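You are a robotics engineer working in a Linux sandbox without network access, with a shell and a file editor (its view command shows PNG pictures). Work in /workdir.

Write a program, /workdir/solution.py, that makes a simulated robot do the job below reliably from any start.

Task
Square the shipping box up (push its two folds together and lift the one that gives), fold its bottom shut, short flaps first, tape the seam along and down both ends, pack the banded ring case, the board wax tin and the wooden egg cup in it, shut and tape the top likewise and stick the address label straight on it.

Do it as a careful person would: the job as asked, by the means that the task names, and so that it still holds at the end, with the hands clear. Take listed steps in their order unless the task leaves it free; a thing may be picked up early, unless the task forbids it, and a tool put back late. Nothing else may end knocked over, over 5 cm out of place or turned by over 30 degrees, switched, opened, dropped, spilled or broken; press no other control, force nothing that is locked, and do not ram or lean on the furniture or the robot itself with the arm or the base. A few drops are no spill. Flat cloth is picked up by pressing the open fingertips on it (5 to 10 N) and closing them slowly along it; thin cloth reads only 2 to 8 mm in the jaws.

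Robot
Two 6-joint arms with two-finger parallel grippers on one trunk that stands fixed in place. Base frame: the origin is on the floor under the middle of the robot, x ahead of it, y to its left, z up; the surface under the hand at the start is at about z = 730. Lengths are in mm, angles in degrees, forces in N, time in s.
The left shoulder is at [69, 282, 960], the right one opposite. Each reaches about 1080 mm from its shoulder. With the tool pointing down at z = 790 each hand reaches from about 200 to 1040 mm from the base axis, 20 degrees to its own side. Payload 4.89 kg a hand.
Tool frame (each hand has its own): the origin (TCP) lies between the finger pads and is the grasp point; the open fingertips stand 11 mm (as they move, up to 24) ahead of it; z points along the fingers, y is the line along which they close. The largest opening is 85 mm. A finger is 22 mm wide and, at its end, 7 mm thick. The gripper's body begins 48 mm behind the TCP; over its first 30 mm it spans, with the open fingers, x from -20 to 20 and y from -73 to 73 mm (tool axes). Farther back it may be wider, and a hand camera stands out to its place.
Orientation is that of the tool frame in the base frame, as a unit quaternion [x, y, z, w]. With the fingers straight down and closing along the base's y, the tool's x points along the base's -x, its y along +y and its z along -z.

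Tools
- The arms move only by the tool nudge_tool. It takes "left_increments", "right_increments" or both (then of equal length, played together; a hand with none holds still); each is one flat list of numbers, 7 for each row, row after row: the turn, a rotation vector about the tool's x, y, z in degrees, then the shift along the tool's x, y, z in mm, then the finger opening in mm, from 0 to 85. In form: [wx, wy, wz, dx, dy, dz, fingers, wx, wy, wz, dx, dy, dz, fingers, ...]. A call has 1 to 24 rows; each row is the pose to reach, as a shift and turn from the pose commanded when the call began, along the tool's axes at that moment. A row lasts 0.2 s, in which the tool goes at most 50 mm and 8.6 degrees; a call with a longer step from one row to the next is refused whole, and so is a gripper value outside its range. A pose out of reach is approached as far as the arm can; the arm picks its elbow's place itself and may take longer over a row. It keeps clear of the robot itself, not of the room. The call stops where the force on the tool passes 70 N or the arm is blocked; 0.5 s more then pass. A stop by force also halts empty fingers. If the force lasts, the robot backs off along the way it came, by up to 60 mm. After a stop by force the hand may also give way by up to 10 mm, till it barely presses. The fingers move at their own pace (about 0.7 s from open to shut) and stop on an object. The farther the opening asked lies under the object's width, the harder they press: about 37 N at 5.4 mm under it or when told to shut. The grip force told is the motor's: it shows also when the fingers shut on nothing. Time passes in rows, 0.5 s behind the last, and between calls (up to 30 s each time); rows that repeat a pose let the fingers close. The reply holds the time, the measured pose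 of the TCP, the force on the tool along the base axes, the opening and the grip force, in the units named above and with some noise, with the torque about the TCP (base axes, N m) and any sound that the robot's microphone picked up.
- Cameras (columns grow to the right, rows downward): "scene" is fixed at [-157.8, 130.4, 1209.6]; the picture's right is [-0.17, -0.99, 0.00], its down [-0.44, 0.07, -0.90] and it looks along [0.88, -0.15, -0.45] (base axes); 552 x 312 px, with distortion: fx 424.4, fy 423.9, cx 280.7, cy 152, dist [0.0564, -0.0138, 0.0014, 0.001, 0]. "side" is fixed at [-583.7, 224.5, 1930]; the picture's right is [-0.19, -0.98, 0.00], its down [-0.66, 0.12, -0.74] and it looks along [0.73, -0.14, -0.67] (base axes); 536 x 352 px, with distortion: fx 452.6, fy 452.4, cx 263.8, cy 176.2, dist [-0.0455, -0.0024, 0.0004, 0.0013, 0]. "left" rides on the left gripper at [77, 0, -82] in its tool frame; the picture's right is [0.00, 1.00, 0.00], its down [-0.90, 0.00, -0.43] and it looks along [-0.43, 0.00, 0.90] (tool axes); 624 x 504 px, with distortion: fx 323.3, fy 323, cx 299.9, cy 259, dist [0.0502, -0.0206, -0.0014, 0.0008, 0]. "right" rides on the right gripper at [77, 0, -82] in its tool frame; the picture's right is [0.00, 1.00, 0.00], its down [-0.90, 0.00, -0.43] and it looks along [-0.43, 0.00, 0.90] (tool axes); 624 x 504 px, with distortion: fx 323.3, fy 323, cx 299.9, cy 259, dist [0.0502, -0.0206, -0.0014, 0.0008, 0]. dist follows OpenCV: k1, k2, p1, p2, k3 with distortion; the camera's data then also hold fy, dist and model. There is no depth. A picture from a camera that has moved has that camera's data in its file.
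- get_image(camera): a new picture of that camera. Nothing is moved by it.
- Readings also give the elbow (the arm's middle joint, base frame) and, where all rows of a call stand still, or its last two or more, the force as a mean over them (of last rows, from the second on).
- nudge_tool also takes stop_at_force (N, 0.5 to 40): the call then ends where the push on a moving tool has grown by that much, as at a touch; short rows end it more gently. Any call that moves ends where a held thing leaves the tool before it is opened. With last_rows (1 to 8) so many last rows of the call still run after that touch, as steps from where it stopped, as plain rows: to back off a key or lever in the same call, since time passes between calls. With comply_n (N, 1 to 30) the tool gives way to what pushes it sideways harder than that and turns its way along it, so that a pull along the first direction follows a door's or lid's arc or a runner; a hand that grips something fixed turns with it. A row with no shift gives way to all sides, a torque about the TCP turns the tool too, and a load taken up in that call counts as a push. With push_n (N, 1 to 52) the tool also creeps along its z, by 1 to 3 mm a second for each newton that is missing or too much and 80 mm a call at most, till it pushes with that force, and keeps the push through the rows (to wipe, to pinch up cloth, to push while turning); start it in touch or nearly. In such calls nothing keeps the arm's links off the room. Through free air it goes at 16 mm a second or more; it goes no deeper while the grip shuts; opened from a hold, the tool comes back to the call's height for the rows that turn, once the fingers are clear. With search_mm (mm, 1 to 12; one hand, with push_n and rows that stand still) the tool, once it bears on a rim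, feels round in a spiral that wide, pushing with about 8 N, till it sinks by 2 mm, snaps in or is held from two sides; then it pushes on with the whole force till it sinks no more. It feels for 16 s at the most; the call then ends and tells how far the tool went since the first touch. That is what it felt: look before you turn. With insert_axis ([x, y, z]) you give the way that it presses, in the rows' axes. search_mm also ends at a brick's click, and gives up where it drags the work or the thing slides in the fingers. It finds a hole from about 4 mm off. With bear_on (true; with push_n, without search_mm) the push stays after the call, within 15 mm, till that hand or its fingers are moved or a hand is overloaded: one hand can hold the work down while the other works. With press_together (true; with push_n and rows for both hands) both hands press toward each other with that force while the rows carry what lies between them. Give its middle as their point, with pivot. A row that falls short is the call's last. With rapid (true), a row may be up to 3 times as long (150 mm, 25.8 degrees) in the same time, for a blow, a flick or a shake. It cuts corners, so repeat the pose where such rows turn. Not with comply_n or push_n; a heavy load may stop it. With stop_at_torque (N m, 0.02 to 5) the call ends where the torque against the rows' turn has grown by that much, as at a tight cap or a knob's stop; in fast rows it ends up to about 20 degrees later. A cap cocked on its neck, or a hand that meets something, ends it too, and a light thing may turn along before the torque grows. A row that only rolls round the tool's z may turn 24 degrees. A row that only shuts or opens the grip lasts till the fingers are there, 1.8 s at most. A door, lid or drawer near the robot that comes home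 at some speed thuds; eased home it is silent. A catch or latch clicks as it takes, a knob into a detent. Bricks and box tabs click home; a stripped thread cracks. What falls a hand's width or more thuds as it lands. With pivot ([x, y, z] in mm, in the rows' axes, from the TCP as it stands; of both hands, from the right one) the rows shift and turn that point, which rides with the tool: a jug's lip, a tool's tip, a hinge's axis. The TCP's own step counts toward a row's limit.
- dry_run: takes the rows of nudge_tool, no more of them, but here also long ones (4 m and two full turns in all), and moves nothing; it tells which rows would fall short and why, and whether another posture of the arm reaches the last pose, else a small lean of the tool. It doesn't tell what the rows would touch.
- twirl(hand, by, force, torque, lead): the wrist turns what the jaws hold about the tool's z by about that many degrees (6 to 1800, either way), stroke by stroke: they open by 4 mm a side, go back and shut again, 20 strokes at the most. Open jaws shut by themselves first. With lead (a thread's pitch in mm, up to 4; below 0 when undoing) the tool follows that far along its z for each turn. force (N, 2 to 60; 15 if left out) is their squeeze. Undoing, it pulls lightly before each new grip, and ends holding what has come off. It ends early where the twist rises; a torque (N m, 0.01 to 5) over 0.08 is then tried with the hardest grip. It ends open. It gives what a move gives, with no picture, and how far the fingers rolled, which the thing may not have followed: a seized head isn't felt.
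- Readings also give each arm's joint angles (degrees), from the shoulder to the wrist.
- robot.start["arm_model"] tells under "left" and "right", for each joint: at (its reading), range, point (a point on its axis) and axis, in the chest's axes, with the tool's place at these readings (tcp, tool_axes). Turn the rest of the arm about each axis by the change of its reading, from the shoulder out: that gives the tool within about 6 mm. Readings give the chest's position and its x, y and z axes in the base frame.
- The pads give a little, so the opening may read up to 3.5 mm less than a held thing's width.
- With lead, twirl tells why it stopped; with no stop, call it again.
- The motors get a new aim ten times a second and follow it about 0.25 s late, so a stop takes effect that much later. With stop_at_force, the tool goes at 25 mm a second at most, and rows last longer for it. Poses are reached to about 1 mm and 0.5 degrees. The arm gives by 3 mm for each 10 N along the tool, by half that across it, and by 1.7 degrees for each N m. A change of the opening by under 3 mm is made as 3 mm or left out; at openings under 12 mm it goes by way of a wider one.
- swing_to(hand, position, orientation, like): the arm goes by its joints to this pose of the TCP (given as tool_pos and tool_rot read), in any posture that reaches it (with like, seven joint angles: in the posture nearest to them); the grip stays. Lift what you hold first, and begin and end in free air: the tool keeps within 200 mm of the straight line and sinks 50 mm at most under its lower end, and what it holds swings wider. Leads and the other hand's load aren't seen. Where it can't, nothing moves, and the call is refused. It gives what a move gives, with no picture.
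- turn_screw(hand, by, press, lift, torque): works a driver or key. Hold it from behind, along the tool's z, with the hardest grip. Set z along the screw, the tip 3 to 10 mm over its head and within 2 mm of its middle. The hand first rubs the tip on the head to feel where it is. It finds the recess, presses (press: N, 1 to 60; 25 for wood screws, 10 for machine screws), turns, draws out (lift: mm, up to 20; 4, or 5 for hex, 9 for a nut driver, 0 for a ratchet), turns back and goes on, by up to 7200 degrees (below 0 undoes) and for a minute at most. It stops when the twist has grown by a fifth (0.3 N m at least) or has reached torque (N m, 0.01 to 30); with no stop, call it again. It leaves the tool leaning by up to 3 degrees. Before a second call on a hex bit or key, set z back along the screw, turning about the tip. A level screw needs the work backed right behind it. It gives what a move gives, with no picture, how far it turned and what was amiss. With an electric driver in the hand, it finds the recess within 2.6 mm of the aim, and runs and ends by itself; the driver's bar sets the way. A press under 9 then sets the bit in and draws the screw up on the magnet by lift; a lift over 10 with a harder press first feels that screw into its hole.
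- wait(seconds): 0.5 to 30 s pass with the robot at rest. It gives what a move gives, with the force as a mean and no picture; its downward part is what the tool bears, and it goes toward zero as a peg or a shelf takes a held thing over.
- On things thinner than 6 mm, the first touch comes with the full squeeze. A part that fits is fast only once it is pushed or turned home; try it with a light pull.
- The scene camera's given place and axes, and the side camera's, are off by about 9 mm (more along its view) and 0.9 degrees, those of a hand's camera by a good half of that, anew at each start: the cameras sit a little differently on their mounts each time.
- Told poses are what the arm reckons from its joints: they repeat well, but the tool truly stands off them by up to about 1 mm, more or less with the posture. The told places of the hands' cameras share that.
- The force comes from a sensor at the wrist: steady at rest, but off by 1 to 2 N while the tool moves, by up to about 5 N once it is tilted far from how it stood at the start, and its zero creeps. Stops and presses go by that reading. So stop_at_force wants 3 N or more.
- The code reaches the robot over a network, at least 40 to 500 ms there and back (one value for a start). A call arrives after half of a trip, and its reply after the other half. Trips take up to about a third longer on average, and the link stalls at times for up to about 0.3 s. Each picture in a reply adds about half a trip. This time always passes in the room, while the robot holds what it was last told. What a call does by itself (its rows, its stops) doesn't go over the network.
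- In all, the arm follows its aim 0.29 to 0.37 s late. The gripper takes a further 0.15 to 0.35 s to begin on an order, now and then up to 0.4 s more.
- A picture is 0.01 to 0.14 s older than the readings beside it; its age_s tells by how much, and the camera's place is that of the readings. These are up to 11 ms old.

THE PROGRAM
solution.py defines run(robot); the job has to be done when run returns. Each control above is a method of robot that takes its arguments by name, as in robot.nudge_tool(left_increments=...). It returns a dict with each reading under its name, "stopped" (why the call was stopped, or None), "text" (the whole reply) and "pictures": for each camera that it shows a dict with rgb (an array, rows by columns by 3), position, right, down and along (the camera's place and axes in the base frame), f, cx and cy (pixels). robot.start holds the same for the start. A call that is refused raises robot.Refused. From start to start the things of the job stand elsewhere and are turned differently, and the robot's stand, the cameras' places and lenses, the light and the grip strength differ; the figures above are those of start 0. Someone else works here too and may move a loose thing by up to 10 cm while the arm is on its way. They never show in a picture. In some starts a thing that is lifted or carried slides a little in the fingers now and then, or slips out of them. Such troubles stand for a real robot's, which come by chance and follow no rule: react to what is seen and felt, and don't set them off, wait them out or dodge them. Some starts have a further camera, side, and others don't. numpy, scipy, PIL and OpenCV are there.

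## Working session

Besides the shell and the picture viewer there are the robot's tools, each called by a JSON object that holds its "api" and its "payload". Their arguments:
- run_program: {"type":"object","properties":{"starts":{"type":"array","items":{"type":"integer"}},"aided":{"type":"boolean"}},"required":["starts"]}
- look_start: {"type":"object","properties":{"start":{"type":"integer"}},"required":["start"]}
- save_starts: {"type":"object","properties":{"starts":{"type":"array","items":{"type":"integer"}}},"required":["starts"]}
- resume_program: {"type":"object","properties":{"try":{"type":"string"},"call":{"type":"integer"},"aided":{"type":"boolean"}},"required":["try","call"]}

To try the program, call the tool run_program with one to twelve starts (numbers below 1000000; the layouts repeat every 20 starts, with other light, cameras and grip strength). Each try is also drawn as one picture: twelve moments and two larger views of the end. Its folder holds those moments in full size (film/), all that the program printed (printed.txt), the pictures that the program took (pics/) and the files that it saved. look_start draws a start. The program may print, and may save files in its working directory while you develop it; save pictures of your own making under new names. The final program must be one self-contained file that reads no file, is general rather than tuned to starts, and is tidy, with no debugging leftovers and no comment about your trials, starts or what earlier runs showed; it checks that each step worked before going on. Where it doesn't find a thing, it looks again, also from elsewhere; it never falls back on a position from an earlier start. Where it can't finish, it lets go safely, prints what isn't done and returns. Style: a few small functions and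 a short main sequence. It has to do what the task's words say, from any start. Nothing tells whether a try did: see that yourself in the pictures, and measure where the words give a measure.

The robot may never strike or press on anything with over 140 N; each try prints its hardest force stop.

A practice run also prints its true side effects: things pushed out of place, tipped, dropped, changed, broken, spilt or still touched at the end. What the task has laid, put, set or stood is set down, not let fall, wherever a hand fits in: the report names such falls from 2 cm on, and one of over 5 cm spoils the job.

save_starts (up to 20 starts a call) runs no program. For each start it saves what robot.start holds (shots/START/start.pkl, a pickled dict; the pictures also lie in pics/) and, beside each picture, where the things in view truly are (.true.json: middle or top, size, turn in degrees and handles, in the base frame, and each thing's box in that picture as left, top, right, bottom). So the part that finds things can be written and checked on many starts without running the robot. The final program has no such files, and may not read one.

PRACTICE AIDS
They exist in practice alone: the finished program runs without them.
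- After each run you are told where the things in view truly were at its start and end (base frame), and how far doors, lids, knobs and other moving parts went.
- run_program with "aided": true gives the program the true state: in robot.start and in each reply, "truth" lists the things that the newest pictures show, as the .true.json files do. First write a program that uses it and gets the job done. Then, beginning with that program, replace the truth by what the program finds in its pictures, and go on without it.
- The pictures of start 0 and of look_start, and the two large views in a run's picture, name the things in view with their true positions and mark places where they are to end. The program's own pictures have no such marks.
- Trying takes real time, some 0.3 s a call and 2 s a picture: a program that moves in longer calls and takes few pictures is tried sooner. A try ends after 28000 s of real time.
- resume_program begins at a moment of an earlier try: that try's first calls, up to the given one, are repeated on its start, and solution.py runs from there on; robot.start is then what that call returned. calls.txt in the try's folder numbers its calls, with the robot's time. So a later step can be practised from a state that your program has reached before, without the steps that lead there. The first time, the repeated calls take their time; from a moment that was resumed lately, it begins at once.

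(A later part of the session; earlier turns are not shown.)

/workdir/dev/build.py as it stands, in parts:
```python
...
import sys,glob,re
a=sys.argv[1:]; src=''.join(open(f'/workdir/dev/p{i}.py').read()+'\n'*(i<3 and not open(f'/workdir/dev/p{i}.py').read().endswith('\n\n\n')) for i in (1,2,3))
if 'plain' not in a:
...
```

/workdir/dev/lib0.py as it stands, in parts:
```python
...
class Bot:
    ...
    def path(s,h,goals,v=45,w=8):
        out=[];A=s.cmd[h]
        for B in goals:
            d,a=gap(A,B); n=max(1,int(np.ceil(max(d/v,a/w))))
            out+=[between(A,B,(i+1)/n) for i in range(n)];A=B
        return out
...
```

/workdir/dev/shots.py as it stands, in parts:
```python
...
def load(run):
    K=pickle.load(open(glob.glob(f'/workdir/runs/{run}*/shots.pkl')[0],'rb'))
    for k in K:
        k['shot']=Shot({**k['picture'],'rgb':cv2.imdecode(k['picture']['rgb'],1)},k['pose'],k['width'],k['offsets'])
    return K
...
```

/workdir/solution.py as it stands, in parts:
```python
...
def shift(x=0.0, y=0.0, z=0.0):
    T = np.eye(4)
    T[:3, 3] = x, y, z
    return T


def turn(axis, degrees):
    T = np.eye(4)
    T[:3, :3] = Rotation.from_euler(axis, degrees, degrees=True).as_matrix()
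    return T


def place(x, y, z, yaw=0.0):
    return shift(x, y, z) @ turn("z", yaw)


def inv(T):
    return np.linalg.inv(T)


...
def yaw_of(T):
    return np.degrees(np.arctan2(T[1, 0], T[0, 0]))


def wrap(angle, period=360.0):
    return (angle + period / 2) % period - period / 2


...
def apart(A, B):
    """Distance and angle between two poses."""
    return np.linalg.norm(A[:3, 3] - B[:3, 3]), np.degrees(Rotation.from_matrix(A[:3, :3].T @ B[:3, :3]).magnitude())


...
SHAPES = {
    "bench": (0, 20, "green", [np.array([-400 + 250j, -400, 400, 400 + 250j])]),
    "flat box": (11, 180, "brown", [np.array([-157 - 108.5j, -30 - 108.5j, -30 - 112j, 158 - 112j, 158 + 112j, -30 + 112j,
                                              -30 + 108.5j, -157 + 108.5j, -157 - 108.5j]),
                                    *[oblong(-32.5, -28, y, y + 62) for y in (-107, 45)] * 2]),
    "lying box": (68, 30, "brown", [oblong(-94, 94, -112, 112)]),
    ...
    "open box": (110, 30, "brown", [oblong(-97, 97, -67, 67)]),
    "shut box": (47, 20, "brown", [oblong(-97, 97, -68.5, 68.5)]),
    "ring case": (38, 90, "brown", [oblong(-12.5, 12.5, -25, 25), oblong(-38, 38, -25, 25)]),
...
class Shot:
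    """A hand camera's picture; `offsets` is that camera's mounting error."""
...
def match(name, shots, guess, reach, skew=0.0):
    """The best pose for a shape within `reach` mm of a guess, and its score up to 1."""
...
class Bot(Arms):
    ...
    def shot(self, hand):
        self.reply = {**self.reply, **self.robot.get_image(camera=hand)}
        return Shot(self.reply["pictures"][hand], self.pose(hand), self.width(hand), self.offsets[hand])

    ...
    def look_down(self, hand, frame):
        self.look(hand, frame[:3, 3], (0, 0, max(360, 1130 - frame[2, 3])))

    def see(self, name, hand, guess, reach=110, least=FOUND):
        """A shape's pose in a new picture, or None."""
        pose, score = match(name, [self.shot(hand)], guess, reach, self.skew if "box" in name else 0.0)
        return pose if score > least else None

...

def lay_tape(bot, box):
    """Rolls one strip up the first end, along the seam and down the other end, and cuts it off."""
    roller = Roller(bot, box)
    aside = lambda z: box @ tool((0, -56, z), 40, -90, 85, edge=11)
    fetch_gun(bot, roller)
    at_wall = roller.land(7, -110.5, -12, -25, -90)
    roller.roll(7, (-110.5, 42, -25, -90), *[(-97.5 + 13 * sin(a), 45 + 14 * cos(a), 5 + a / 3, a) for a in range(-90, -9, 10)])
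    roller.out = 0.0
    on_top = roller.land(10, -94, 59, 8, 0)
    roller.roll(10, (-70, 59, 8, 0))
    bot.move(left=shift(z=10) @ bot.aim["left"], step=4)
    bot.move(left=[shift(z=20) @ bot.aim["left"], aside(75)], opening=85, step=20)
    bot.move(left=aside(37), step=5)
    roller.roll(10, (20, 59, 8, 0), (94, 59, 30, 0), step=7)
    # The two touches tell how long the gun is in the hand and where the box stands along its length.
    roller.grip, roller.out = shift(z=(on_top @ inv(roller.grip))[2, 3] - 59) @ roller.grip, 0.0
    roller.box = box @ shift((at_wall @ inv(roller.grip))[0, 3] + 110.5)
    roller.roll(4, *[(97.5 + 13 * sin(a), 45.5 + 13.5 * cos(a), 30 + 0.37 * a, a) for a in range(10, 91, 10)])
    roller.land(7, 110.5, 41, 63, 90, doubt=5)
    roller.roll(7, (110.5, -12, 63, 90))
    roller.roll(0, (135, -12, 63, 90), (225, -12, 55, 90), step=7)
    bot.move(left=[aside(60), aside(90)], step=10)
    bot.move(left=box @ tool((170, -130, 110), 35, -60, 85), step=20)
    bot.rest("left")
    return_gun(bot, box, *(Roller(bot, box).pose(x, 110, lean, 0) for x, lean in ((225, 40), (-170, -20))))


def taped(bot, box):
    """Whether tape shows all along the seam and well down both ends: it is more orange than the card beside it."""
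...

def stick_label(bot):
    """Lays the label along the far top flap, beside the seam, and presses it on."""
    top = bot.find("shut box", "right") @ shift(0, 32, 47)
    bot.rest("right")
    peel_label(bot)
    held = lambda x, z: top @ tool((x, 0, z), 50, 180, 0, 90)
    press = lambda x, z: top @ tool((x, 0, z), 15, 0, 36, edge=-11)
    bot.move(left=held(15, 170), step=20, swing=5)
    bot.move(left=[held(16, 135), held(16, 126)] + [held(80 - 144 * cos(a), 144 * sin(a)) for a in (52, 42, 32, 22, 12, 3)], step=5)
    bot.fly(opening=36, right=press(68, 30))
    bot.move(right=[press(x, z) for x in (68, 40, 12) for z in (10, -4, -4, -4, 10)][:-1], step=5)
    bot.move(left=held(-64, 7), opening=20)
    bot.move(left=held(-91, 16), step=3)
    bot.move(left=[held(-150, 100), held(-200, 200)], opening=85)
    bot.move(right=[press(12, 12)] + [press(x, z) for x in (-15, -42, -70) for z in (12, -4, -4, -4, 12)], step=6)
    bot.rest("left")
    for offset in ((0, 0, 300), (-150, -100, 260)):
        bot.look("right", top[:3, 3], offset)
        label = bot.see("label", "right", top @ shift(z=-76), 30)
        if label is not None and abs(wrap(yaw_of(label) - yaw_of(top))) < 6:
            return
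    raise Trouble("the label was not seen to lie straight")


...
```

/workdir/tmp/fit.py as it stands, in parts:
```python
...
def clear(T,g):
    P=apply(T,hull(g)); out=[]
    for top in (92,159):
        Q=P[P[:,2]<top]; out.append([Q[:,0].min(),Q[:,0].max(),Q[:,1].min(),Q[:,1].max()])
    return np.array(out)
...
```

View /workdir/runs/067_start1008/film.png

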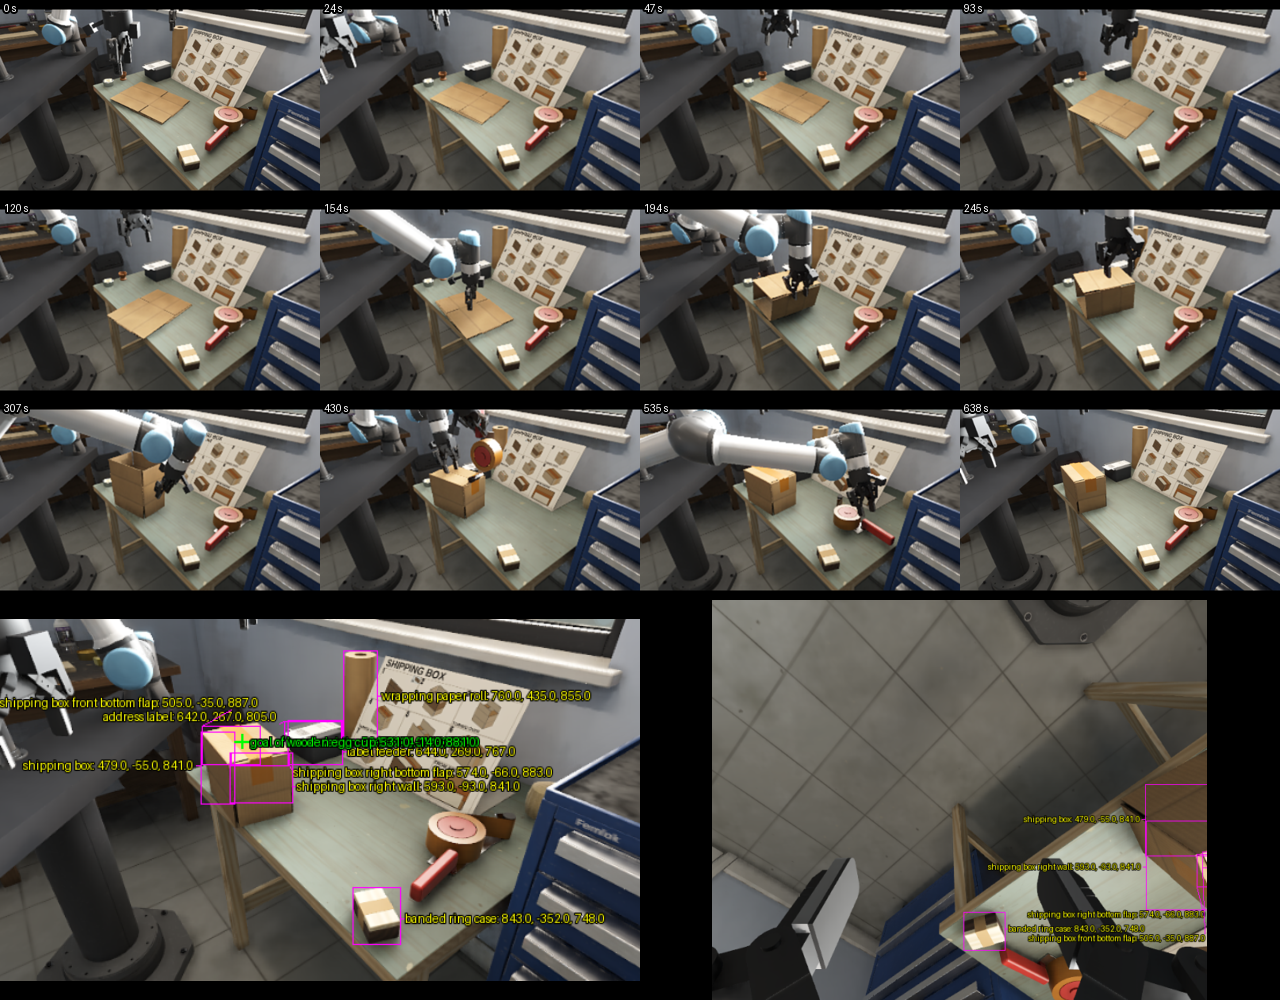

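```bash
cd /workdir; cat > tmp/m.py <<'E'
import cv2,sys,numpy as np
def mont(files,cols,s,out):
    ims=[]
    for f in files:
        im=cv2.resize(cv2.imread(f),(int(624*s),int(504*s)),interpolation=cv2.INTER_AREA); cv2.putText(im,f.split('start')[1].replace('/pics/',' ')[:-4],(3,14),0,.5,(0,0,0),3); cv2.putText(im,f.split('start')[1].replace('/pics/',' ')[:-4],(3,14),0,.5,(0,255,255),1); ims.append(im)
    while len(ims)%cols: ims.append(0*ims[0])
    cv2.imwrite(out,np.vstack([np.hstack(ims[i:i+cols]) for i in range(0,len(ims),cols)]))
if __name__=='__main__':
    a='runs/067_start1008/pics/';b='runs/067_start1018/pics/'
    mont([a+x+'.png' for x in('193_right','244_right','253_right','256_right','291_right','294_right','297_left','308_right')]+[b+x+'.png' for x in('527_right','530_right','565_right','568_right')],4,.62,'tmp/a.png')
E
python tmp/m.py
```

```text
(no output)
```

View /workdir/tmp/a.png

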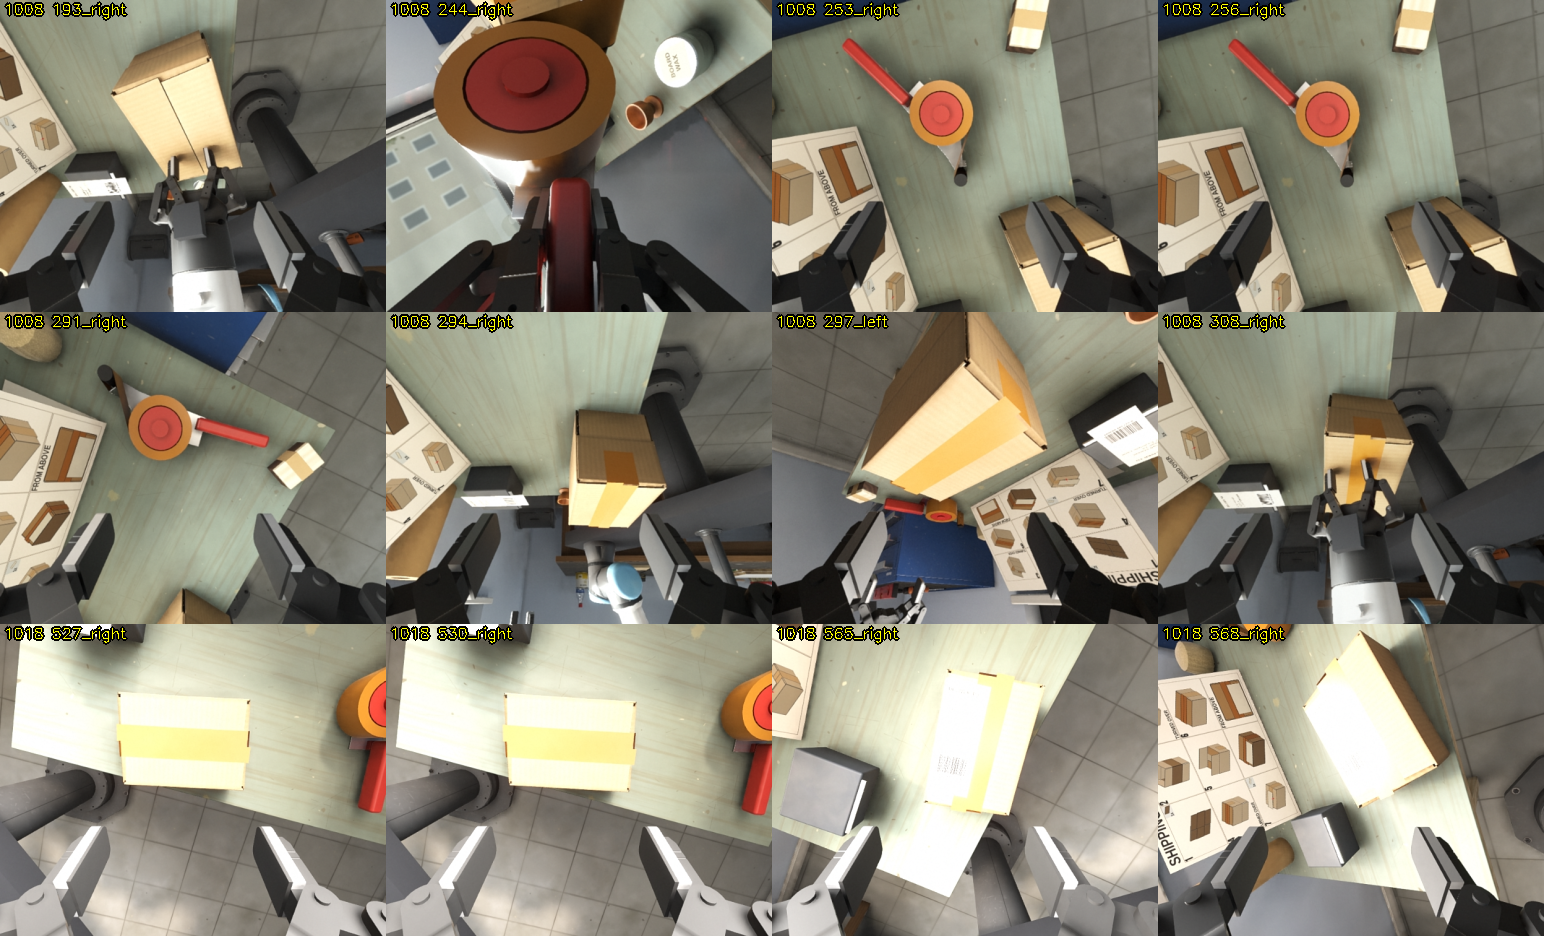

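```bash
cd /workdir; cat > tmp/q.py <<'E'
import json,glob,sys
exec(open('/workdir/solution.py').read())
def S(f):
    j=json.load(open(f+'.json')); j['rgb']=cv2.imread(f+'.png')[...,::-1].copy()
    j.setdefault('f',j.get('fx'))
    return Shot(j,shift(0,0,5000)@turn('x',180),85,np.zeros(6)) 
def S2(f):
    s=S(f); s.clear[:]=1; return s
ends_={1018:(572,-85,-32),1011:(575,-154,-34),1013:(537,-120,-33),1009:(570,-85,-33),1015:(540,-190,-33),1002:(609,-189,-33),1004:(608,-189,-34),1010:(672,-44,-33),1016:(673,-114,-32)}
for k,(x,y,a) in ends_.items():
    P=sorted(glob.glob(f'runs/067_start{k}/pics/*_right.png')); top=place(x,y,777,a)@shift(0,32,47)
    out=[]
    for f in P[-3:]:
        T,s=match('label',[S2(f[:-4])],top@shift(z=-76),30); out.append(f'{f[-13:-10]}: {s:.2f} {(inv(top)@T)[:2,3].round()} {yaw_of(inv(top)@T):.0f}')
    print(k,*out,sep=' | ')
SHAPES['shut box']=(47,35)+SHAPES['shut box'][2:]
for f in ('294_right','297_left'):
    T,s=match('shut box',[S2('runs/067_start1008/pics/'+f)],place(607,-50,841.5,-33),150,-2.6); print(f,s,T[:3,3],yaw_of(T))
E
python tmp/q.py
```

```text
1018 | 530: 0.29 [-14.  26.] -1 | 565: 0.27 [5. 6.] 1 | 568: 0.25 [-11.  10.] -0
1011 | 521: 0.35 [-9. 22.] 1 | 524: 0.35 [-10.  22.] 1 | 558: 0.39 [ 3. -5.] -0
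1013 | 509: 0.09 [15. 23.] -0 | 512: 0.10 [15. 24.] -0 | 543: 0.71 [3. 7.] -0
1009 | 539: 0.34 [18.  9.] -0 | 542: 0.34 [-12.   9.] -1 | 575: 0.56 [-1. -3.] -0
1015 | 526: 0.07 [-16.  24.] 1 | 529: 0.07 [-16.  24.] 1 | 563: 0.71 [2. 5.] 1
1002 | 514: 0.08 [-9. 20.] 1 | 517: 0.10 [-9. 21.] 1 | 549: 0.66 [-3.  1.] 1
1004 | 495: 0.08 [-21.  25.] -0 | 498: 0.34 [9. 7.] -0 | 531: 0.77 [0. 9.] -0
1010 | 592: 0.34 [-11.  25.] 1 | 595: 0.33 [-11.  25.] 1 | 630: 0.62 [ 2. -5.] 1
1016 | 477: 0.13 [-18.  19.] -0 | 480: 0.13 [-16.  20.] -0 | 514: 0.68 [-1.  5.] -0
294_right 0.6134771108627319 [528.42463132  -8.86939281 841.5       ] -52.83857463702631
297_left 0.6669741868972778 [537.10536853 -15.69909277 841.5       ] -52.83857463702631
```

```bash
cd /workdir; cp solution.py dev/solution_067.py; cat > tmp/e.py <<'E'
import sys; sys.path.insert(0,'/workdir/dev'); from ed import *
sub(p2,'"shut box": (47, 20,','"shut box": (47, 35,')
sub(p3,'''        lay_tape(bot, box)
        if taped(bot, box):
''','''        lay_tape(bot, box)
        bot.look_down("right", box)
        seen = bot.see("shut box", "right", box, 130)
        if seen is not None and max(apart(seen, box)) > 8:
            box = seen
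        if taped(bot, box):
''')
sub(p3,'''def stick_label(bot):
''','''def lies_straight(shot, top):
    """Whether the label lies along its flap: by its outline or, where that is washed out, by the band of tape that it hides."""
    label, score = match("label", [shot], top @ shift(z=-76), 30)
    if score > FOUND:
        return abs(wrap(yaw_of(label) - yaw_of(top))) < 6
    ys = np.arange(-45.0, 46)
    colours = shot.colours(top @ shift(y=-32), np.arange(-60.0, 61, 10), ys)[0]
    orange = colours[..., 0] - colours[..., 2]
    widths = (orange > (orange[abs(ys + 12) < 4].mean(0) + orange[ys < -36].mean(0)) / 2).sum(0)
    return widths.max() < 42 and np.ptp(widths) < 12


def stick_label(bot):
''')
sub(p3,'''        label = bot.see("label", "right", top @ shift(z=-76), 30)
        if label is not None and abs(wrap(yaw_of(label) - yaw_of(top))) < 6:
            return
''','''        if lies_straight(bot.shot("right"), top):
            return
''')
E
python tmp/e.py; python dev/build.py plain; cat > tmp/q2.py <<'E'
src=open('/workdir/tmp/q.py').read()
exec(src.split("for k,(x,y,a)")[0])
FOUND=2
for k,(x,y,a) in ends_.items():
    P=sorted(glob.glob(f'runs/067_start{k}/pics/*_right.png')); out=[]
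    for f in P[-3:]:
        s=S2(f[:-4]); box,sc=match('shut box',[s],place(x,y,777,a),130,2.6)
        out.append(f'{f[-13:-10]}: box {sc:.2f} {apart(box,place(x,y,777,a))[0]:.0f}mm {lies_straight(s,box@shift(0,32,47))}')
    print(k,*out,sep=' | ')
E
python tmp/q2.py
```

```text
1018 | 530: box 0.55 3mm False | 565: box 0.50 5mm True | 568: box 0.60 5mm True
1011 | 521: box 0.56 12mm False | 524: box 0.56 12mm False | 558: box 0.54 8mm True
1013 | 509: box 0.60 2mm False | 512: box 0.60 1mm False | 543: box 0.58 7mm False
1009 | 539: box 0.61 5mm False | 542: box 0.61 5mm False | 575: box 0.62 4mm True
1015 | 526: box 0.55 2mm False | 529: box 0.55 2mm False | 563: box 0.58 4mm True
1002 | 514: box 0.37 2mm False | 517: box 0.36 3mm False | 549: box 0.38 6mm False
1004 | 495: box 0.61 6mm False | 498: box 0.61 6mm False | 531: box 0.61 9mm False
1010 | 592: box 0.58 10mm False | 595: box 0.58 8mm False | 630: box 0.59 9mm True
1016 | 477: box 0.64 3mm False | 480: box 0.64 3mm False | 514: box 0.61 5mm True
```

```bash
cd /workdir; ls -l --time-style=+%T runs/067_*/film.png | awk '{print $6,$7}' | sort
```

```text
00:00:00 runs/067_start1002/film.png
00:00:00 runs/067_start1004/film.png
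00:00:00 runs/067_start1008/film.png
00:00:00 runs/067_start1009/film.png
00:00:00 runs/067_start1010/film.png
00:00:00 runs/067_start1011/film.png
00:00:00 runs/067_start1013/film.png
00:00:00 runs/067_start1015/film.png
00:00:00 runs/067_start1016/film.png
00:00:00 runs/067_start1018/film.png
```

{"api": "run_program", "payload": {"starts": [1028,1038,1003,1007,1012]}}

```text
start 1028: the program ran to its end; ended at 1172 s after 475 calls; force stops 0; side effects: none; picture: runs/068_start1028/film.png
truly, at the start (base frame, mm): shipping box middle [709.0, -36.0, 732.0], turned 151.0 degrees; banded ring case middle [843.0, -352.0, 748.0], turned 113.0 degrees; shipping box inside top [728.0, -2.0, 798.0], turned 151.0 degrees; board wax tin middle [397.0, 128.0, 744.0], turned -70.0 degrees; wooden egg cup middle [454.0, 208.0, 750.0], turned 156.0 degrees; address label middle [642.0, 267.0, 805.0], turned -45.0 degrees; wrapping paper roll middle [760.0, 435.0, 855.0], turned -45.0 degrees; label feeder middle [644.0, 269.0, 767.0], turned -45.0 degrees; packing leaflet middle [947.0, 169.0, 863.0], turned -45.0 degrees; shipping box back bottom flap middle [633.0, 96.0, 740.0], turned to 0.0 degrees (shut 90.0, open 0.0); shipping box right bottom flap middle [605.0, 107.0, 734.0], turned to -0.0 degrees (shut 90.0, open 0.0); shipping box front bottom flap middle [747.0, 33.0, 732.0], turned to 0.0 degrees (shut 90.0, open 0.0); shipping box left bottom flap middle [771.0, 15.0, 738.0], turned to 0.0 degrees (shut 90.0, open 0.0); shipping box back wall middle [595.0, 27.0, 740.0], turned to 178.0 degrees (shut 90.0, open 0.0); shipping box left top flap middle [698.0, -116.0, 738.0], turned to 0.0 degrees (shut 90.0, open 0.0); shipping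 box right wall middle [569.0, 42.0, 734.0], turned to 2.0 degrees (shut 90.0, open 0.0)
truly, at the end (base frame, mm): shipping box middle [642.0, 7.0, 777.0], turned -32.0 degrees; banded ring case middle [642.0, -82.0, 756.0], turned -84.0 degrees; shipping box inside top [607.0, -50.0, 738.0], turned -32.0 degrees; board wax tin middle [586.0, -7.0, 751.0], turned -137.0 degrees; wooden egg cup middle [576.0, -71.0, 756.0], turned -144.0 degrees; address label middle [624.0, -24.0, 825.0], turned -121.0 degrees; wrapping paper roll middle [760.0, 435.0, 855.0], turned -45.0 degrees; label feeder middle [644.0, 269.0, 767.0], turned -45.0 degrees
truly, parts that move: shipping box back bottom flap turns from 90 (shut) to 0 (open) degrees: 0 at the start, 0 to 90.4 on the way, 90 at the end; shipping box right bottom flap turns from 90 (shut) to 0 (open) degrees: -0 at the start, -0.1 to 115.4 on the way, 89.6 at the end; shipping box front bottom flap turns from 90 (shut) to 0 (open) degrees: 0 at the start, 0 to 91.5 on the way, 90 at the end; shipping box left bottom flap turns from 90 (shut) to 0 (open) degrees: 0 at the start, 0 to 117.2 on the way, 89.6 at the end; shipping box back wall turns from 90 (shut) to 0 (open) degrees: 178 at the start, 45 to 178 on the way, 92.8 at the end; shipping box left top flap turns from 90 (shut) to 0 (open) degrees: 0 at the start, 0 to 115.4 on the way, 90 at the end; shipping box right wall turns from 90 (shut) to 0 (open) degrees: 2 at the start, 2 to 135 on the way, 87.2 at the end; shipping box back top flap turns from 90 (shut) to 0 (open) degrees: 0 at the start, 0 to 91.2 on the way, 90.2 at the end
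The box is packed, taped and labelled.

start 1038: the program ran to its end; ended at 1158 s after 527 calls; force stops 0; side effects: none; picture: runs/068_start1038/film.png
truly, at the start (base frame, mm): shipping box middle [662.0, -86.0, 732.0], turned 41.0 degrees; banded ring case middle [815.0, -169.0, 748.0], turned 37.0 degrees; shipping box inside top [688.0, -116.0, 798.0], turned 41.0 degrees; board wax tin middle [407.0, 19.0, 744.0], turned 37.0 degrees; wooden egg cup middle [497.0, 51.0, 750.0], turned -173.0 degrees; address label middle [587.0, 177.0, 805.0], turned -42.0 degrees; label feeder middle [589.0, 179.0, 767.0], turned -42.0 degrees; wrapping paper roll middle [725.0, 399.0, 855.0], turned -45.0 degrees; shipping box back top flap middle [707.0, 59.0, 740.0], turned to 0.0 degrees (shut 90.0, open 0.0); shipping box front top flap middle [610.0, -27.0, 732.0], turned to 0.0 degrees (shut 90.0, open 0.0); shipping box left bottom flap middle [689.0, -162.0, 738.0], turned to 0.0 degrees (shut 90.0, open 0.0); shipping box left top flap middle [590.0, -50.0, 738.0], turned to 0.0 degrees (shut 90.0, open 0.0); shipping box front bottom flap middle [714.0, -145.0, 732.0], turned to 0.0 degrees (shut 90.0, open 0.0); shipping box left wall middle [640.0, -106.0, 738.0], turned to 2.0 degrees (shut 90.0, open 0.0); shipping box back wall middle [760.0, 0.0, 740.0], turned to 178.0 degrees (shut 90.0, open 0.0); red tape gun middle [886.0, -242.0, 759.0], turned 58.0 degrees
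truly, at the end (base frame, mm): shipping box middle [609.0, -27.0, 777.0], turned -33.0 degrees; banded ring case middle [610.0, -114.0, 756.0], turned 95.0 degrees; shipping box inside top [573.0, -83.0, 738.0], turned -33.0 degrees; board wax tin middle [557.0, -37.0, 751.0], turned 30.0 degrees; wooden egg cup middle [541.0, -103.0, 756.0], turned -106.0 degrees; address label middle [595.0, -59.0, 825.0], turned -123.0 degrees; wrapping paper roll middle [725.0, 399.0, 855.0], turned -45.0 degrees; shipping box back top flap middle [560.0, -114.0, 823.0], turned to 90.2 degrees (shut 90.0, open 0.0); label feeder middle [589.0, 179.0, 767.0], turned -42.0 degrees; shipping box back wall middle [542.0, -142.0, 777.0], turned to 92.8 degrees (shut 90.0, open 0.0); shipping box right top flap middle [628.0, -120.0, 819.0], turned to 90.0 degrees (shut 90.0, open 0.0)
truly, parts that move: shipping box back top flap turns from 90 (shut) to 0 (open) degrees: 0 at the start, -0.6 to 91.2 on the way, 90.2 at the end; shipping box front top flap turns from 90 (shut) to 0 (open) degrees: 0 at the start, 0 to 90.4 on the way, 90.4 at the end; shipping box left bottom flap turns from 90 (shut) to 0 (open) degrees: 0 at the start, 0 to 119.6 on the way, 89.6 at the end; shipping box left top flap turns from 90 (shut) to 0 (open) degrees: 0 at the start, 0 to 115.4 on the way, 90 at the end; shipping box front bottom flap turns from 90 (shut) to 0 (open) degrees: 0 at the start, -0.1 to 91.2 on the way, 90 at the end; shipping box left wall turns from 90 (shut) to 0 (open) degrees: 2 at the start, 2 to 135 on the way, 87.2 at the end; shipping box back wall turns from 90 (shut) to 0 (open) degrees: 178 at the start, 45 to 178 on the way, 92.8 at the end; shipping box back bottom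 flap turns from 90 (shut) to 0 (open) degrees: 0 at the start, -0.3 to 90.4 on the way, 90 at the end
The box is packed, taped and labelled.

start 1003: the program ran to its end; ended at 1241 s after 532 calls; force stops 0; side effects: none; picture: runs/068_start1003/film.png
truly, at the start (base frame, mm): shipping box middle [697.0, 25.0, 732.0], turned -45.0 degrees; banded ring case middle [868.0, -218.0, 748.0], turned 39.0 degrees; shipping box inside top [668.0, -3.0, 798.0], turned -45.0 degrees; board wax tin middle [619.0, 156.0, 744.0], turned -90.0 degrees; wooden egg cup middle [433.0, 173.0, 750.0], turned -14.0 degrees; address label middle [677.0, 303.0, 805.0], turned -45.0 degrees; label feeder middle [680.0, 305.0, 767.0], turned -45.0 degrees; wrapping paper roll middle [795.0, 470.0, 855.0], turned -45.0 degrees; shipping box back bottom flap middle [733.0, -123.0, 740.0], turned to 0.0 degrees (shut 90.0, open 0.0); shipping box right bottom flap middle [757.0, -141.0, 734.0], turned to -0.0 degrees (shut 90.0, open 0.0); shipping box left top flap middle [728.0, 99.0, 738.0], turned to 0.0 degrees (shut 90.0, open 0.0); shipping box front bottom flap middle [641.0, -31.0, 732.0], turned to 0.0 degrees (shut 90.0, open 0.0); shipping box front top flap middle [752.0, 80.0, 732.0], turned to 0.0 degrees (shut 90.0, open 0.0); shipping box left bottom flap middle [622.0, -7.0, 738.0], turned to 0.0 degrees (shut 90.0, open 0.0); shipping box left wall middle [675.0, 46.0, 738.0], turned to 2.0 degrees (shut 90.0, open 0.0); packing leaflet middle [982.0, 204.0, 863.0], turned -45.0 degrees
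truly, at the end (base frame, mm): shipping box middle [680.0, 41.0, 777.0], turned -32.0 degrees; banded ring case middle [678.0, -47.0, 756.0], turned 96.0 degrees; shipping box inside top [644.0, -15.0, 738.0], turned -32.0 degrees; board wax tin middle [625.0, 32.0, 751.0], turned -83.0 degrees; wooden egg cup middle [609.0, -33.0, 756.0], turned 42.0 degrees; address label middle [663.0, 8.0, 825.0], turned -121.0 degrees; label feeder middle [680.0, 305.0, 767.0], turned -45.0 degrees; wrapping paper roll middle [795.0, 470.0, 855.0], turned -45.0 degrees
truly, parts that move: shipping box back bottom flap turns from 90 (shut) to 0 (open) degrees: 0 at the start, -0.7 to 90.4 on the way, 90 at the end; shipping box right bottom flap turns from 90 (shut) to 0 (open) degrees: -0 at the start, -0 to 111.8 on the way, 89.6 at the end; shipping box left top flap turns from 90 (shut) to 0 (open) degrees: 0 at the start, 0 to 115.2 on the way, 90 at the end; shipping box front bottom flap turns from 90 (shut) to 0 (open) degrees: 0 at the start, -0.1 to 91.2 on the way, 90 at the end; shipping box front top flap turns from 90 (shut) to 0 (open) degrees: 0 at the start, 0 to 90.4 on the way, 90.3 at the end; shipping box left bottom flap turns from 90 (shut) to 0 (open) degrees: 0 at the start, 0 to 119.1 on the way, 89.6 at the end; shipping box left wall turns from 90 (shut) to 0 (open) degrees: 2 at the start, 2 to 135 on the way, 87.2 at the end; shipping box back wall turns from 90 (shut) to 0 (open) degrees: 178 at the start, 45 to 178 on the way, 92.8 at the end
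The box is packed, taped and labelled.

start 1007: the program ran to its end; ended at 1103 s after 469 calls; force stops 0; side effects: none; picture: runs/068_start1007/film.png
truly, at the start (base frame, mm): shipping box middle [640.0, 17.0, 732.0], turned -60.0 degrees; banded ring case middle [872.0, -371.0, 748.0], turned -71.0 degrees; shipping box inside top [606.0, -3.0, 798.0], turned -60.0 degrees; board wax tin middle [480.0, 115.0, 744.0], turned 84.0 degrees; wooden egg cup middle [539.0, 216.0, 750.0], turned 129.0 degrees; address label middle [680.0, 264.0, 805.0], turned -22.0 degrees; wrapping paper roll middle [796.0, 399.0, 855.0], turned -45.0 degrees; label feeder middle [681.0, 267.0, 767.0], turned -22.0 degrees; shipping box back bottom flap middle [637.0, -135.0, 740.0], turned to 0.0 degrees (shut 90.0, open 0.0); shipping box right bottom flap middle [656.0, -159.0, 734.0], turned to -0.0 degrees (shut 90.0, open 0.0); shipping box front bottom flap middle [572.0, -23.0, 732.0], turned to 0.0 degrees (shut 90.0, open 0.0); shipping box left bottom flap middle [560.0, 5.0, 738.0], turned to 0.0 degrees (shut 90.0, open 0.0); shipping box back wall middle [705.0, -95.0, 740.0], turned to 178.0 degrees (shut 90.0, open 0.0); shipping box right wall middle [721.0, -122.0, 734.0], turned to 2.0 degrees (shut 90.0, open 0.0); shipping box left wall middle [625.0, 43.0, 738.0], turned to 2.0 degrees (shut 90.0, open 0.0); shipping box back top flap middle [774.0, -56.0, 740.0], turned to 0.0 degrees (shut 90.0, open 0.0)
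truly, at the end (base frame, mm): banded ring case middle [674.0, -114.0, 756.0], turned 95.0 degrees; shipping box inside top [641.0, -84.0, 738.0], turned -33.0 degrees; board wax tin middle [622.0, -37.0, 751.0], turned 20.0 degrees; wooden egg cup middle [608.0, -101.0, 756.0], turned -173.0 degrees; address label middle [659.0, -58.0, 825.0], turned -123.0 degrees; label feeder middle [681.0, 267.0, 767.0], turned -22.0 degrees; wrapping paper roll middle [796.0, 399.0, 855.0], turned -45.0 degrees; shipping box back top flap middle [628.0, -115.0, 823.0], turned to 90.2 degrees (shut 90.0, open 0.0); shipping box back wall middle [610.0, -143.0, 777.0], turned to 92.8 degrees (shut 90.0, open 0.0)
truly, parts that move: shipping box back bottom flap turns from 90 (shut) to 0 (open) degrees: 0 at the start, 0 to 90.4 on the way, 90 at the end; shipping box right bottom flap turns from 90 (shut) to 0 (open) degrees: -0 at the start, -0 to 114.1 on the way, 89.6 at the end; shipping box front bottom flap turns from 90 (shut) to 0 (open) degrees: 0 at the start, 0 to 91.3 on the way, 90 at the end; shipping box left bottom flap turns from 90 (shut) to 0 (open) degrees: 0 at the start, 0 to 118.1 on the way, 89.6 at the end; shipping box back wall turns from 90 (shut) to 0 (open) degrees: 178 at the start, 45 to 178 on the way, 92.8 at the end; shipping box right wall turns from 90 (shut) to 0 (open) degrees: 2 at the start, 2 to 135 on the way, 87.2 at the end; shipping box left wall turns from 90 (shut) to 0 (open) degrees: 2 at the start, 2 to 135 on the way, 87.2 at the end; shipping box back top flap turns from 90 (shut) to 0 (open) degrees: 0 at the start, -0.7 to 91.2 on the way, 90.2 at the end
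The box is packed, taped and labelled.

start 1012: the program ran to its end; ended at 1135 s after 485 calls; force stops 0; side effects: none; picture: runs/068_start1012/film.png
truly, at the start (base frame, mm): shipping box middle [613.0, 3.0, 732.0], turned -82.0 degrees; banded ring case middle [777.0, -242.0, 748.0], turned 65.0 degrees; shipping box inside top [574.0, -2.0, 798.0], turned -82.0 degrees; board wax tin middle [469.0, 143.0, 744.0], turned 78.0 degrees; wooden egg cup middle [785.0, 84.0, 750.0], turned 27.0 degrees; address label middle [575.0, 231.0, 805.0], turned -55.0 degrees; wrapping paper roll middle [725.0, 399.0, 855.0], turned -45.0 degrees; label feeder middle [578.0, 233.0, 767.0], turned -55.0 degrees; shipping box right wall middle [636.0, -155.0, 734.0], turned to 2.0 degrees (shut 90.0, open 0.0); shipping box right bottom flap middle [561.0, -166.0, 734.0], turned to -0.0 degrees (shut 90.0, open 0.0); shipping box back wall middle [631.0, -125.0, 740.0], turned to 178.0 degrees (shut 90.0, open 0.0); shipping box back bottom flap middle [553.0, -136.0, 740.0], turned to 0.0 degrees (shut 90.0, open 0.0); shipping box right top flap middle [710.0, -145.0, 734.0], turned to -0.0 degrees (shut 90.0, open 0.0); shipping box back top flap middle [709.0, -114.0, 740.0], turned to 0.0 degrees (shut 90.0, open 0.0); packing leaflet middle [917.0, 180.0, 863.0], turned -40.0 degrees; shipping box front bottom flap middle [535.0, -8.0, 732.0], turned to 0.0 degrees (shut 90.0, open 0.0)
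truly, at the end (base frame, mm): shipping box middle [609.0, -26.0, 777.0], turned -34.0 degrees; banded ring case middle [605.0, -114.0, 756.0], turned 96.0 degrees; shipping box inside top [572.0, -82.0, 738.0], turned -34.0 degrees; board wax tin middle [552.0, -34.0, 751.0], turned -50.0 degrees; wooden egg cup middle [539.0, -99.0, 756.0], turned -157.0 degrees; address label middle [590.0, -56.0, 825.0], turned -124.0 degrees; wrapping paper roll middle [725.0, 399.0, 855.0], turned -45.0 degrees; label feeder middle [578.0, 233.0, 767.0], turned -55.0 degrees; shipping box back top flap middle [558.0, -113.0, 823.0], turned to 90.2 degrees (shut 90.0, open 0.0); shipping box back wall middle [539.0, -140.0, 777.0], turned to 92.3 degrees (shut 90.0, open 0.0); shipping box right top flap middle [627.0, -119.0, 819.0], turned to 90.0 degrees (shut 90.0, open 0.0)
truly, parts that move: shipping box right wall turns from 90 (shut) to 0 (open) degrees: 2 at the start, 2 to 135 on the way, 87.7 at the end; shipping box right bottom flap turns from 90 (shut) to 0 (open) degrees: -0 at the start, -0 to 116.1 on the way, 89.6 at the end; shipping box back wall turns from 90 (shut) to 0 (open) degrees: 178 at the start, 45 to 178 on the way, 92.3 at the end; shipping box back bottom flap turns from 90 (shut) to 0 (open) degrees: 0 at the start, 0 to 90.4 on the way, 90 at the end; shipping box right top flap turns from 90 (shut) to 0 (open) degrees: -0 at the start, -0.1 to 117.1 on the way, 90 at the end; shipping box back top flap turns from 90 (shut) to 0 (open) degrees: 0 at the start, -0.2 to 91.3 on the way, 90.2 at the end; shipping box front bottom flap turns from 90 (shut) to 0 (open) degrees: 0 at the start, 0 to 91.4 on the way, 90 at the end; shipping box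 left wall turns from 90 (shut) to 0 (open) degrees: 2 at the start, 2 to 135 on the way, 87.7 at the end
The box is packed, taped and labelled.
```

```bash
cd /workdir; cmp solution.py runs/068_start1012/solution.py && echo same; cat > tmp/m2.py <<'E'
import sys,glob,re,os; sys.path.insert(0,'/workdir/tmp')
from m import mont
def pick(r):
    P=sorted(glob.glob(f'runs/{r}/pics/*.png')); P=[p for p in P if int(os.path.basename(p)[:3])>40]
    n=lambda p:int(os.path.basename(p)[:3])
    pairs=[(a,b) for z,a,b in zip(P,P[1:],P[2:]) if 'right' in z and 'right' in a and 'left' in b and n(b)-n(a)<=4]
    print(r,[(n(a),n(b)) for a,b in pairs],len(P))
    return [*pairs[0],*pairs[-1],P[-1]]
for out,R in (('a',['068_start1028','068_start1038','068_start1003','068_start1007','068_start1012']),('b',['067_start1015','067_start1002','067_start1004','067_start1010','067_start1016'])):
    mont([f for r in R for f in pick(r)],5,.5,f'tmp/{out}.png')
for out,R in (('c',['068_start1028','068_start1038','068_start1003','068_start1007','068_start1012']),('d',['067_start1015','067_start1002','067_start1004','067_start1010','067_start1016'])):
    F=[]
    for r in R:
        P=[p for p in sorted(glob.glob(f'runs/{r}/pics/*.png')) if int(os.path.basename(p)[:3])>40]
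        print(r,' '.join(os.path.basename(p)[:5].replace('_','') for p in P))
E
python tmp/m2.py
```

```text
same
068_start1028 [(260, 263), (487, 490)] 45
068_start1038 [(308, 311), (538, 541)] 50
068_start1003 [(303, 307), (544, 547)] 48
068_start1007 [(249, 252), (478, 481)] 43
068_start1012 [(264, 267), (494, 497)] 46
067_start1015 [(284, 287), (518, 521)] 46
067_start1002 [(271, 274), (505, 509)] 44
067_start1004 [(265, 269), (487, 490)] 46
067_start1010 [(318, 321), (584, 587)] 57
067_start1016 [(244, 247), (469, 472)] 41
068_start1028 042r 052r 066r 075r 089r 125r 157r 160r 188r 192r 196r 202r 239r 251r 254r 257r 260r 263l 269r 324r 327r 332r 345r 351l 354l 368l 371l 374l 388l 393r 419r 422r 427r 433r 467r 477r 480r 483r 487r 490l 495r 498r 503l 510l 530r
068_start1038 042r 046r 060r 064r 079r 082r 092r 106r 114r 128r 162r 205r 208r 236r 239r 243r 249r 288r 299r 302r 305r 308r 311l 317r 375r 378r 381r 395r 400l 403l 417l 420l 423l 437l 442r 468r 471r 475r 481r 518r 529r 532r 535r 538r 541l 546r 549r 555l 562l 583r
068_start1003 042r 046r 062r 066r 080r 083r 092r 110r 145r 189r 192r 220r 223r 228r 234r 283r 294r 297r 300r 303r 307l 312r 379r 382r 385r 399r 404l 407l 421l 424l 427l 442l 447r 473r 476r 481r 487r 524r 535r 538r 541r 544r 547l 552r 556r 561l 568l 588r
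068_start1007 042r 052r 067r 105r 144r 148r 177r 180r 184r 190r 228r 239r 242r 245r 249r 252l 257r 313r 316r 321r 334r 340l 343l 357l 360l 363l 377l 382r 409r 412r 416r 422r 458r 469r 472r 475r 478r 481l 486r 489r 494l 502l 524r
068_start1012 042r 046r 061r 065r 074r 087r 123r 158r 161r 190r 193r 198r 204r 243r 254r 257r 261r 264r 267l 272r 328r 331r 334r 348r 353l 357l 371l 374l 377l 391l 396r 422r 425r 430r 436r 474r 484r 487r 491r 494r 497l 502r 505r 510l 517l 540r
067_start1015 042r 046r 061r 065r 074r 088r 105r 140r 184r 187r 215r 218r 222r 228r 267r 278r 281r 284r 287l 293r 348r 351r 355r 365r 380r 385l 388l 402l 405l 408l 422l 427r 453r 456r 461r 466r 501r 512r 515r 518r 521l 526r 529r 535l 542l 563r
067_start1002 044r 048r 063r 067r 076r 089r 125r 169r 173r 201r 204r 209r 214r 254r 265r 268r 271r 274l 280r 347r 350r 353r 367r 372l 375l 389l 392l 395l 410l 415r 442r 445r 449r 455r 489r 499r 502r 505r 509l 514r 517r 522l 529l 549r
067_start1004 042r 046r 055r 059r 073r 077r 086r 100r 136r 168r 171r 199r 203r 207r 213r 248r 259r 262r 265r 269l 274r 330r 333r 336r 350r 355l 358l 372l 375l 378l 392l 397r 424r 427r 431r 436r 470r 480r 484r 487r 490l 495r 498r 503l 510l 531r
067_start1010 044r 051r 055r 069r 073r 087r 091r 104r 107r 116r 129r 145r 179r 210r 213r 241r 244r 256r 261r 266r 301r 312r 315r 318r 321l 326r 381r 384r 387r 401r 406l 409l 423l 426l 429l 443l 448r 475r 478r 482r 492r 495r 509r 520r 523r 528r 534r 567r 578r 581r 584r 587l 592r 595r 600l 608l 630r
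067_start1016 044r 054r 068r 106r 139r 142r 171r 174r 179r 185r 226r 238r 241r 244r 247l 252r 308r 312r 315r 329r 334l 337l 351l 354l 357l 371l 376r 403r 406r 410r 416r 452r 463r 466r 469r 472l 477r 480r 485l 493l 514r
```

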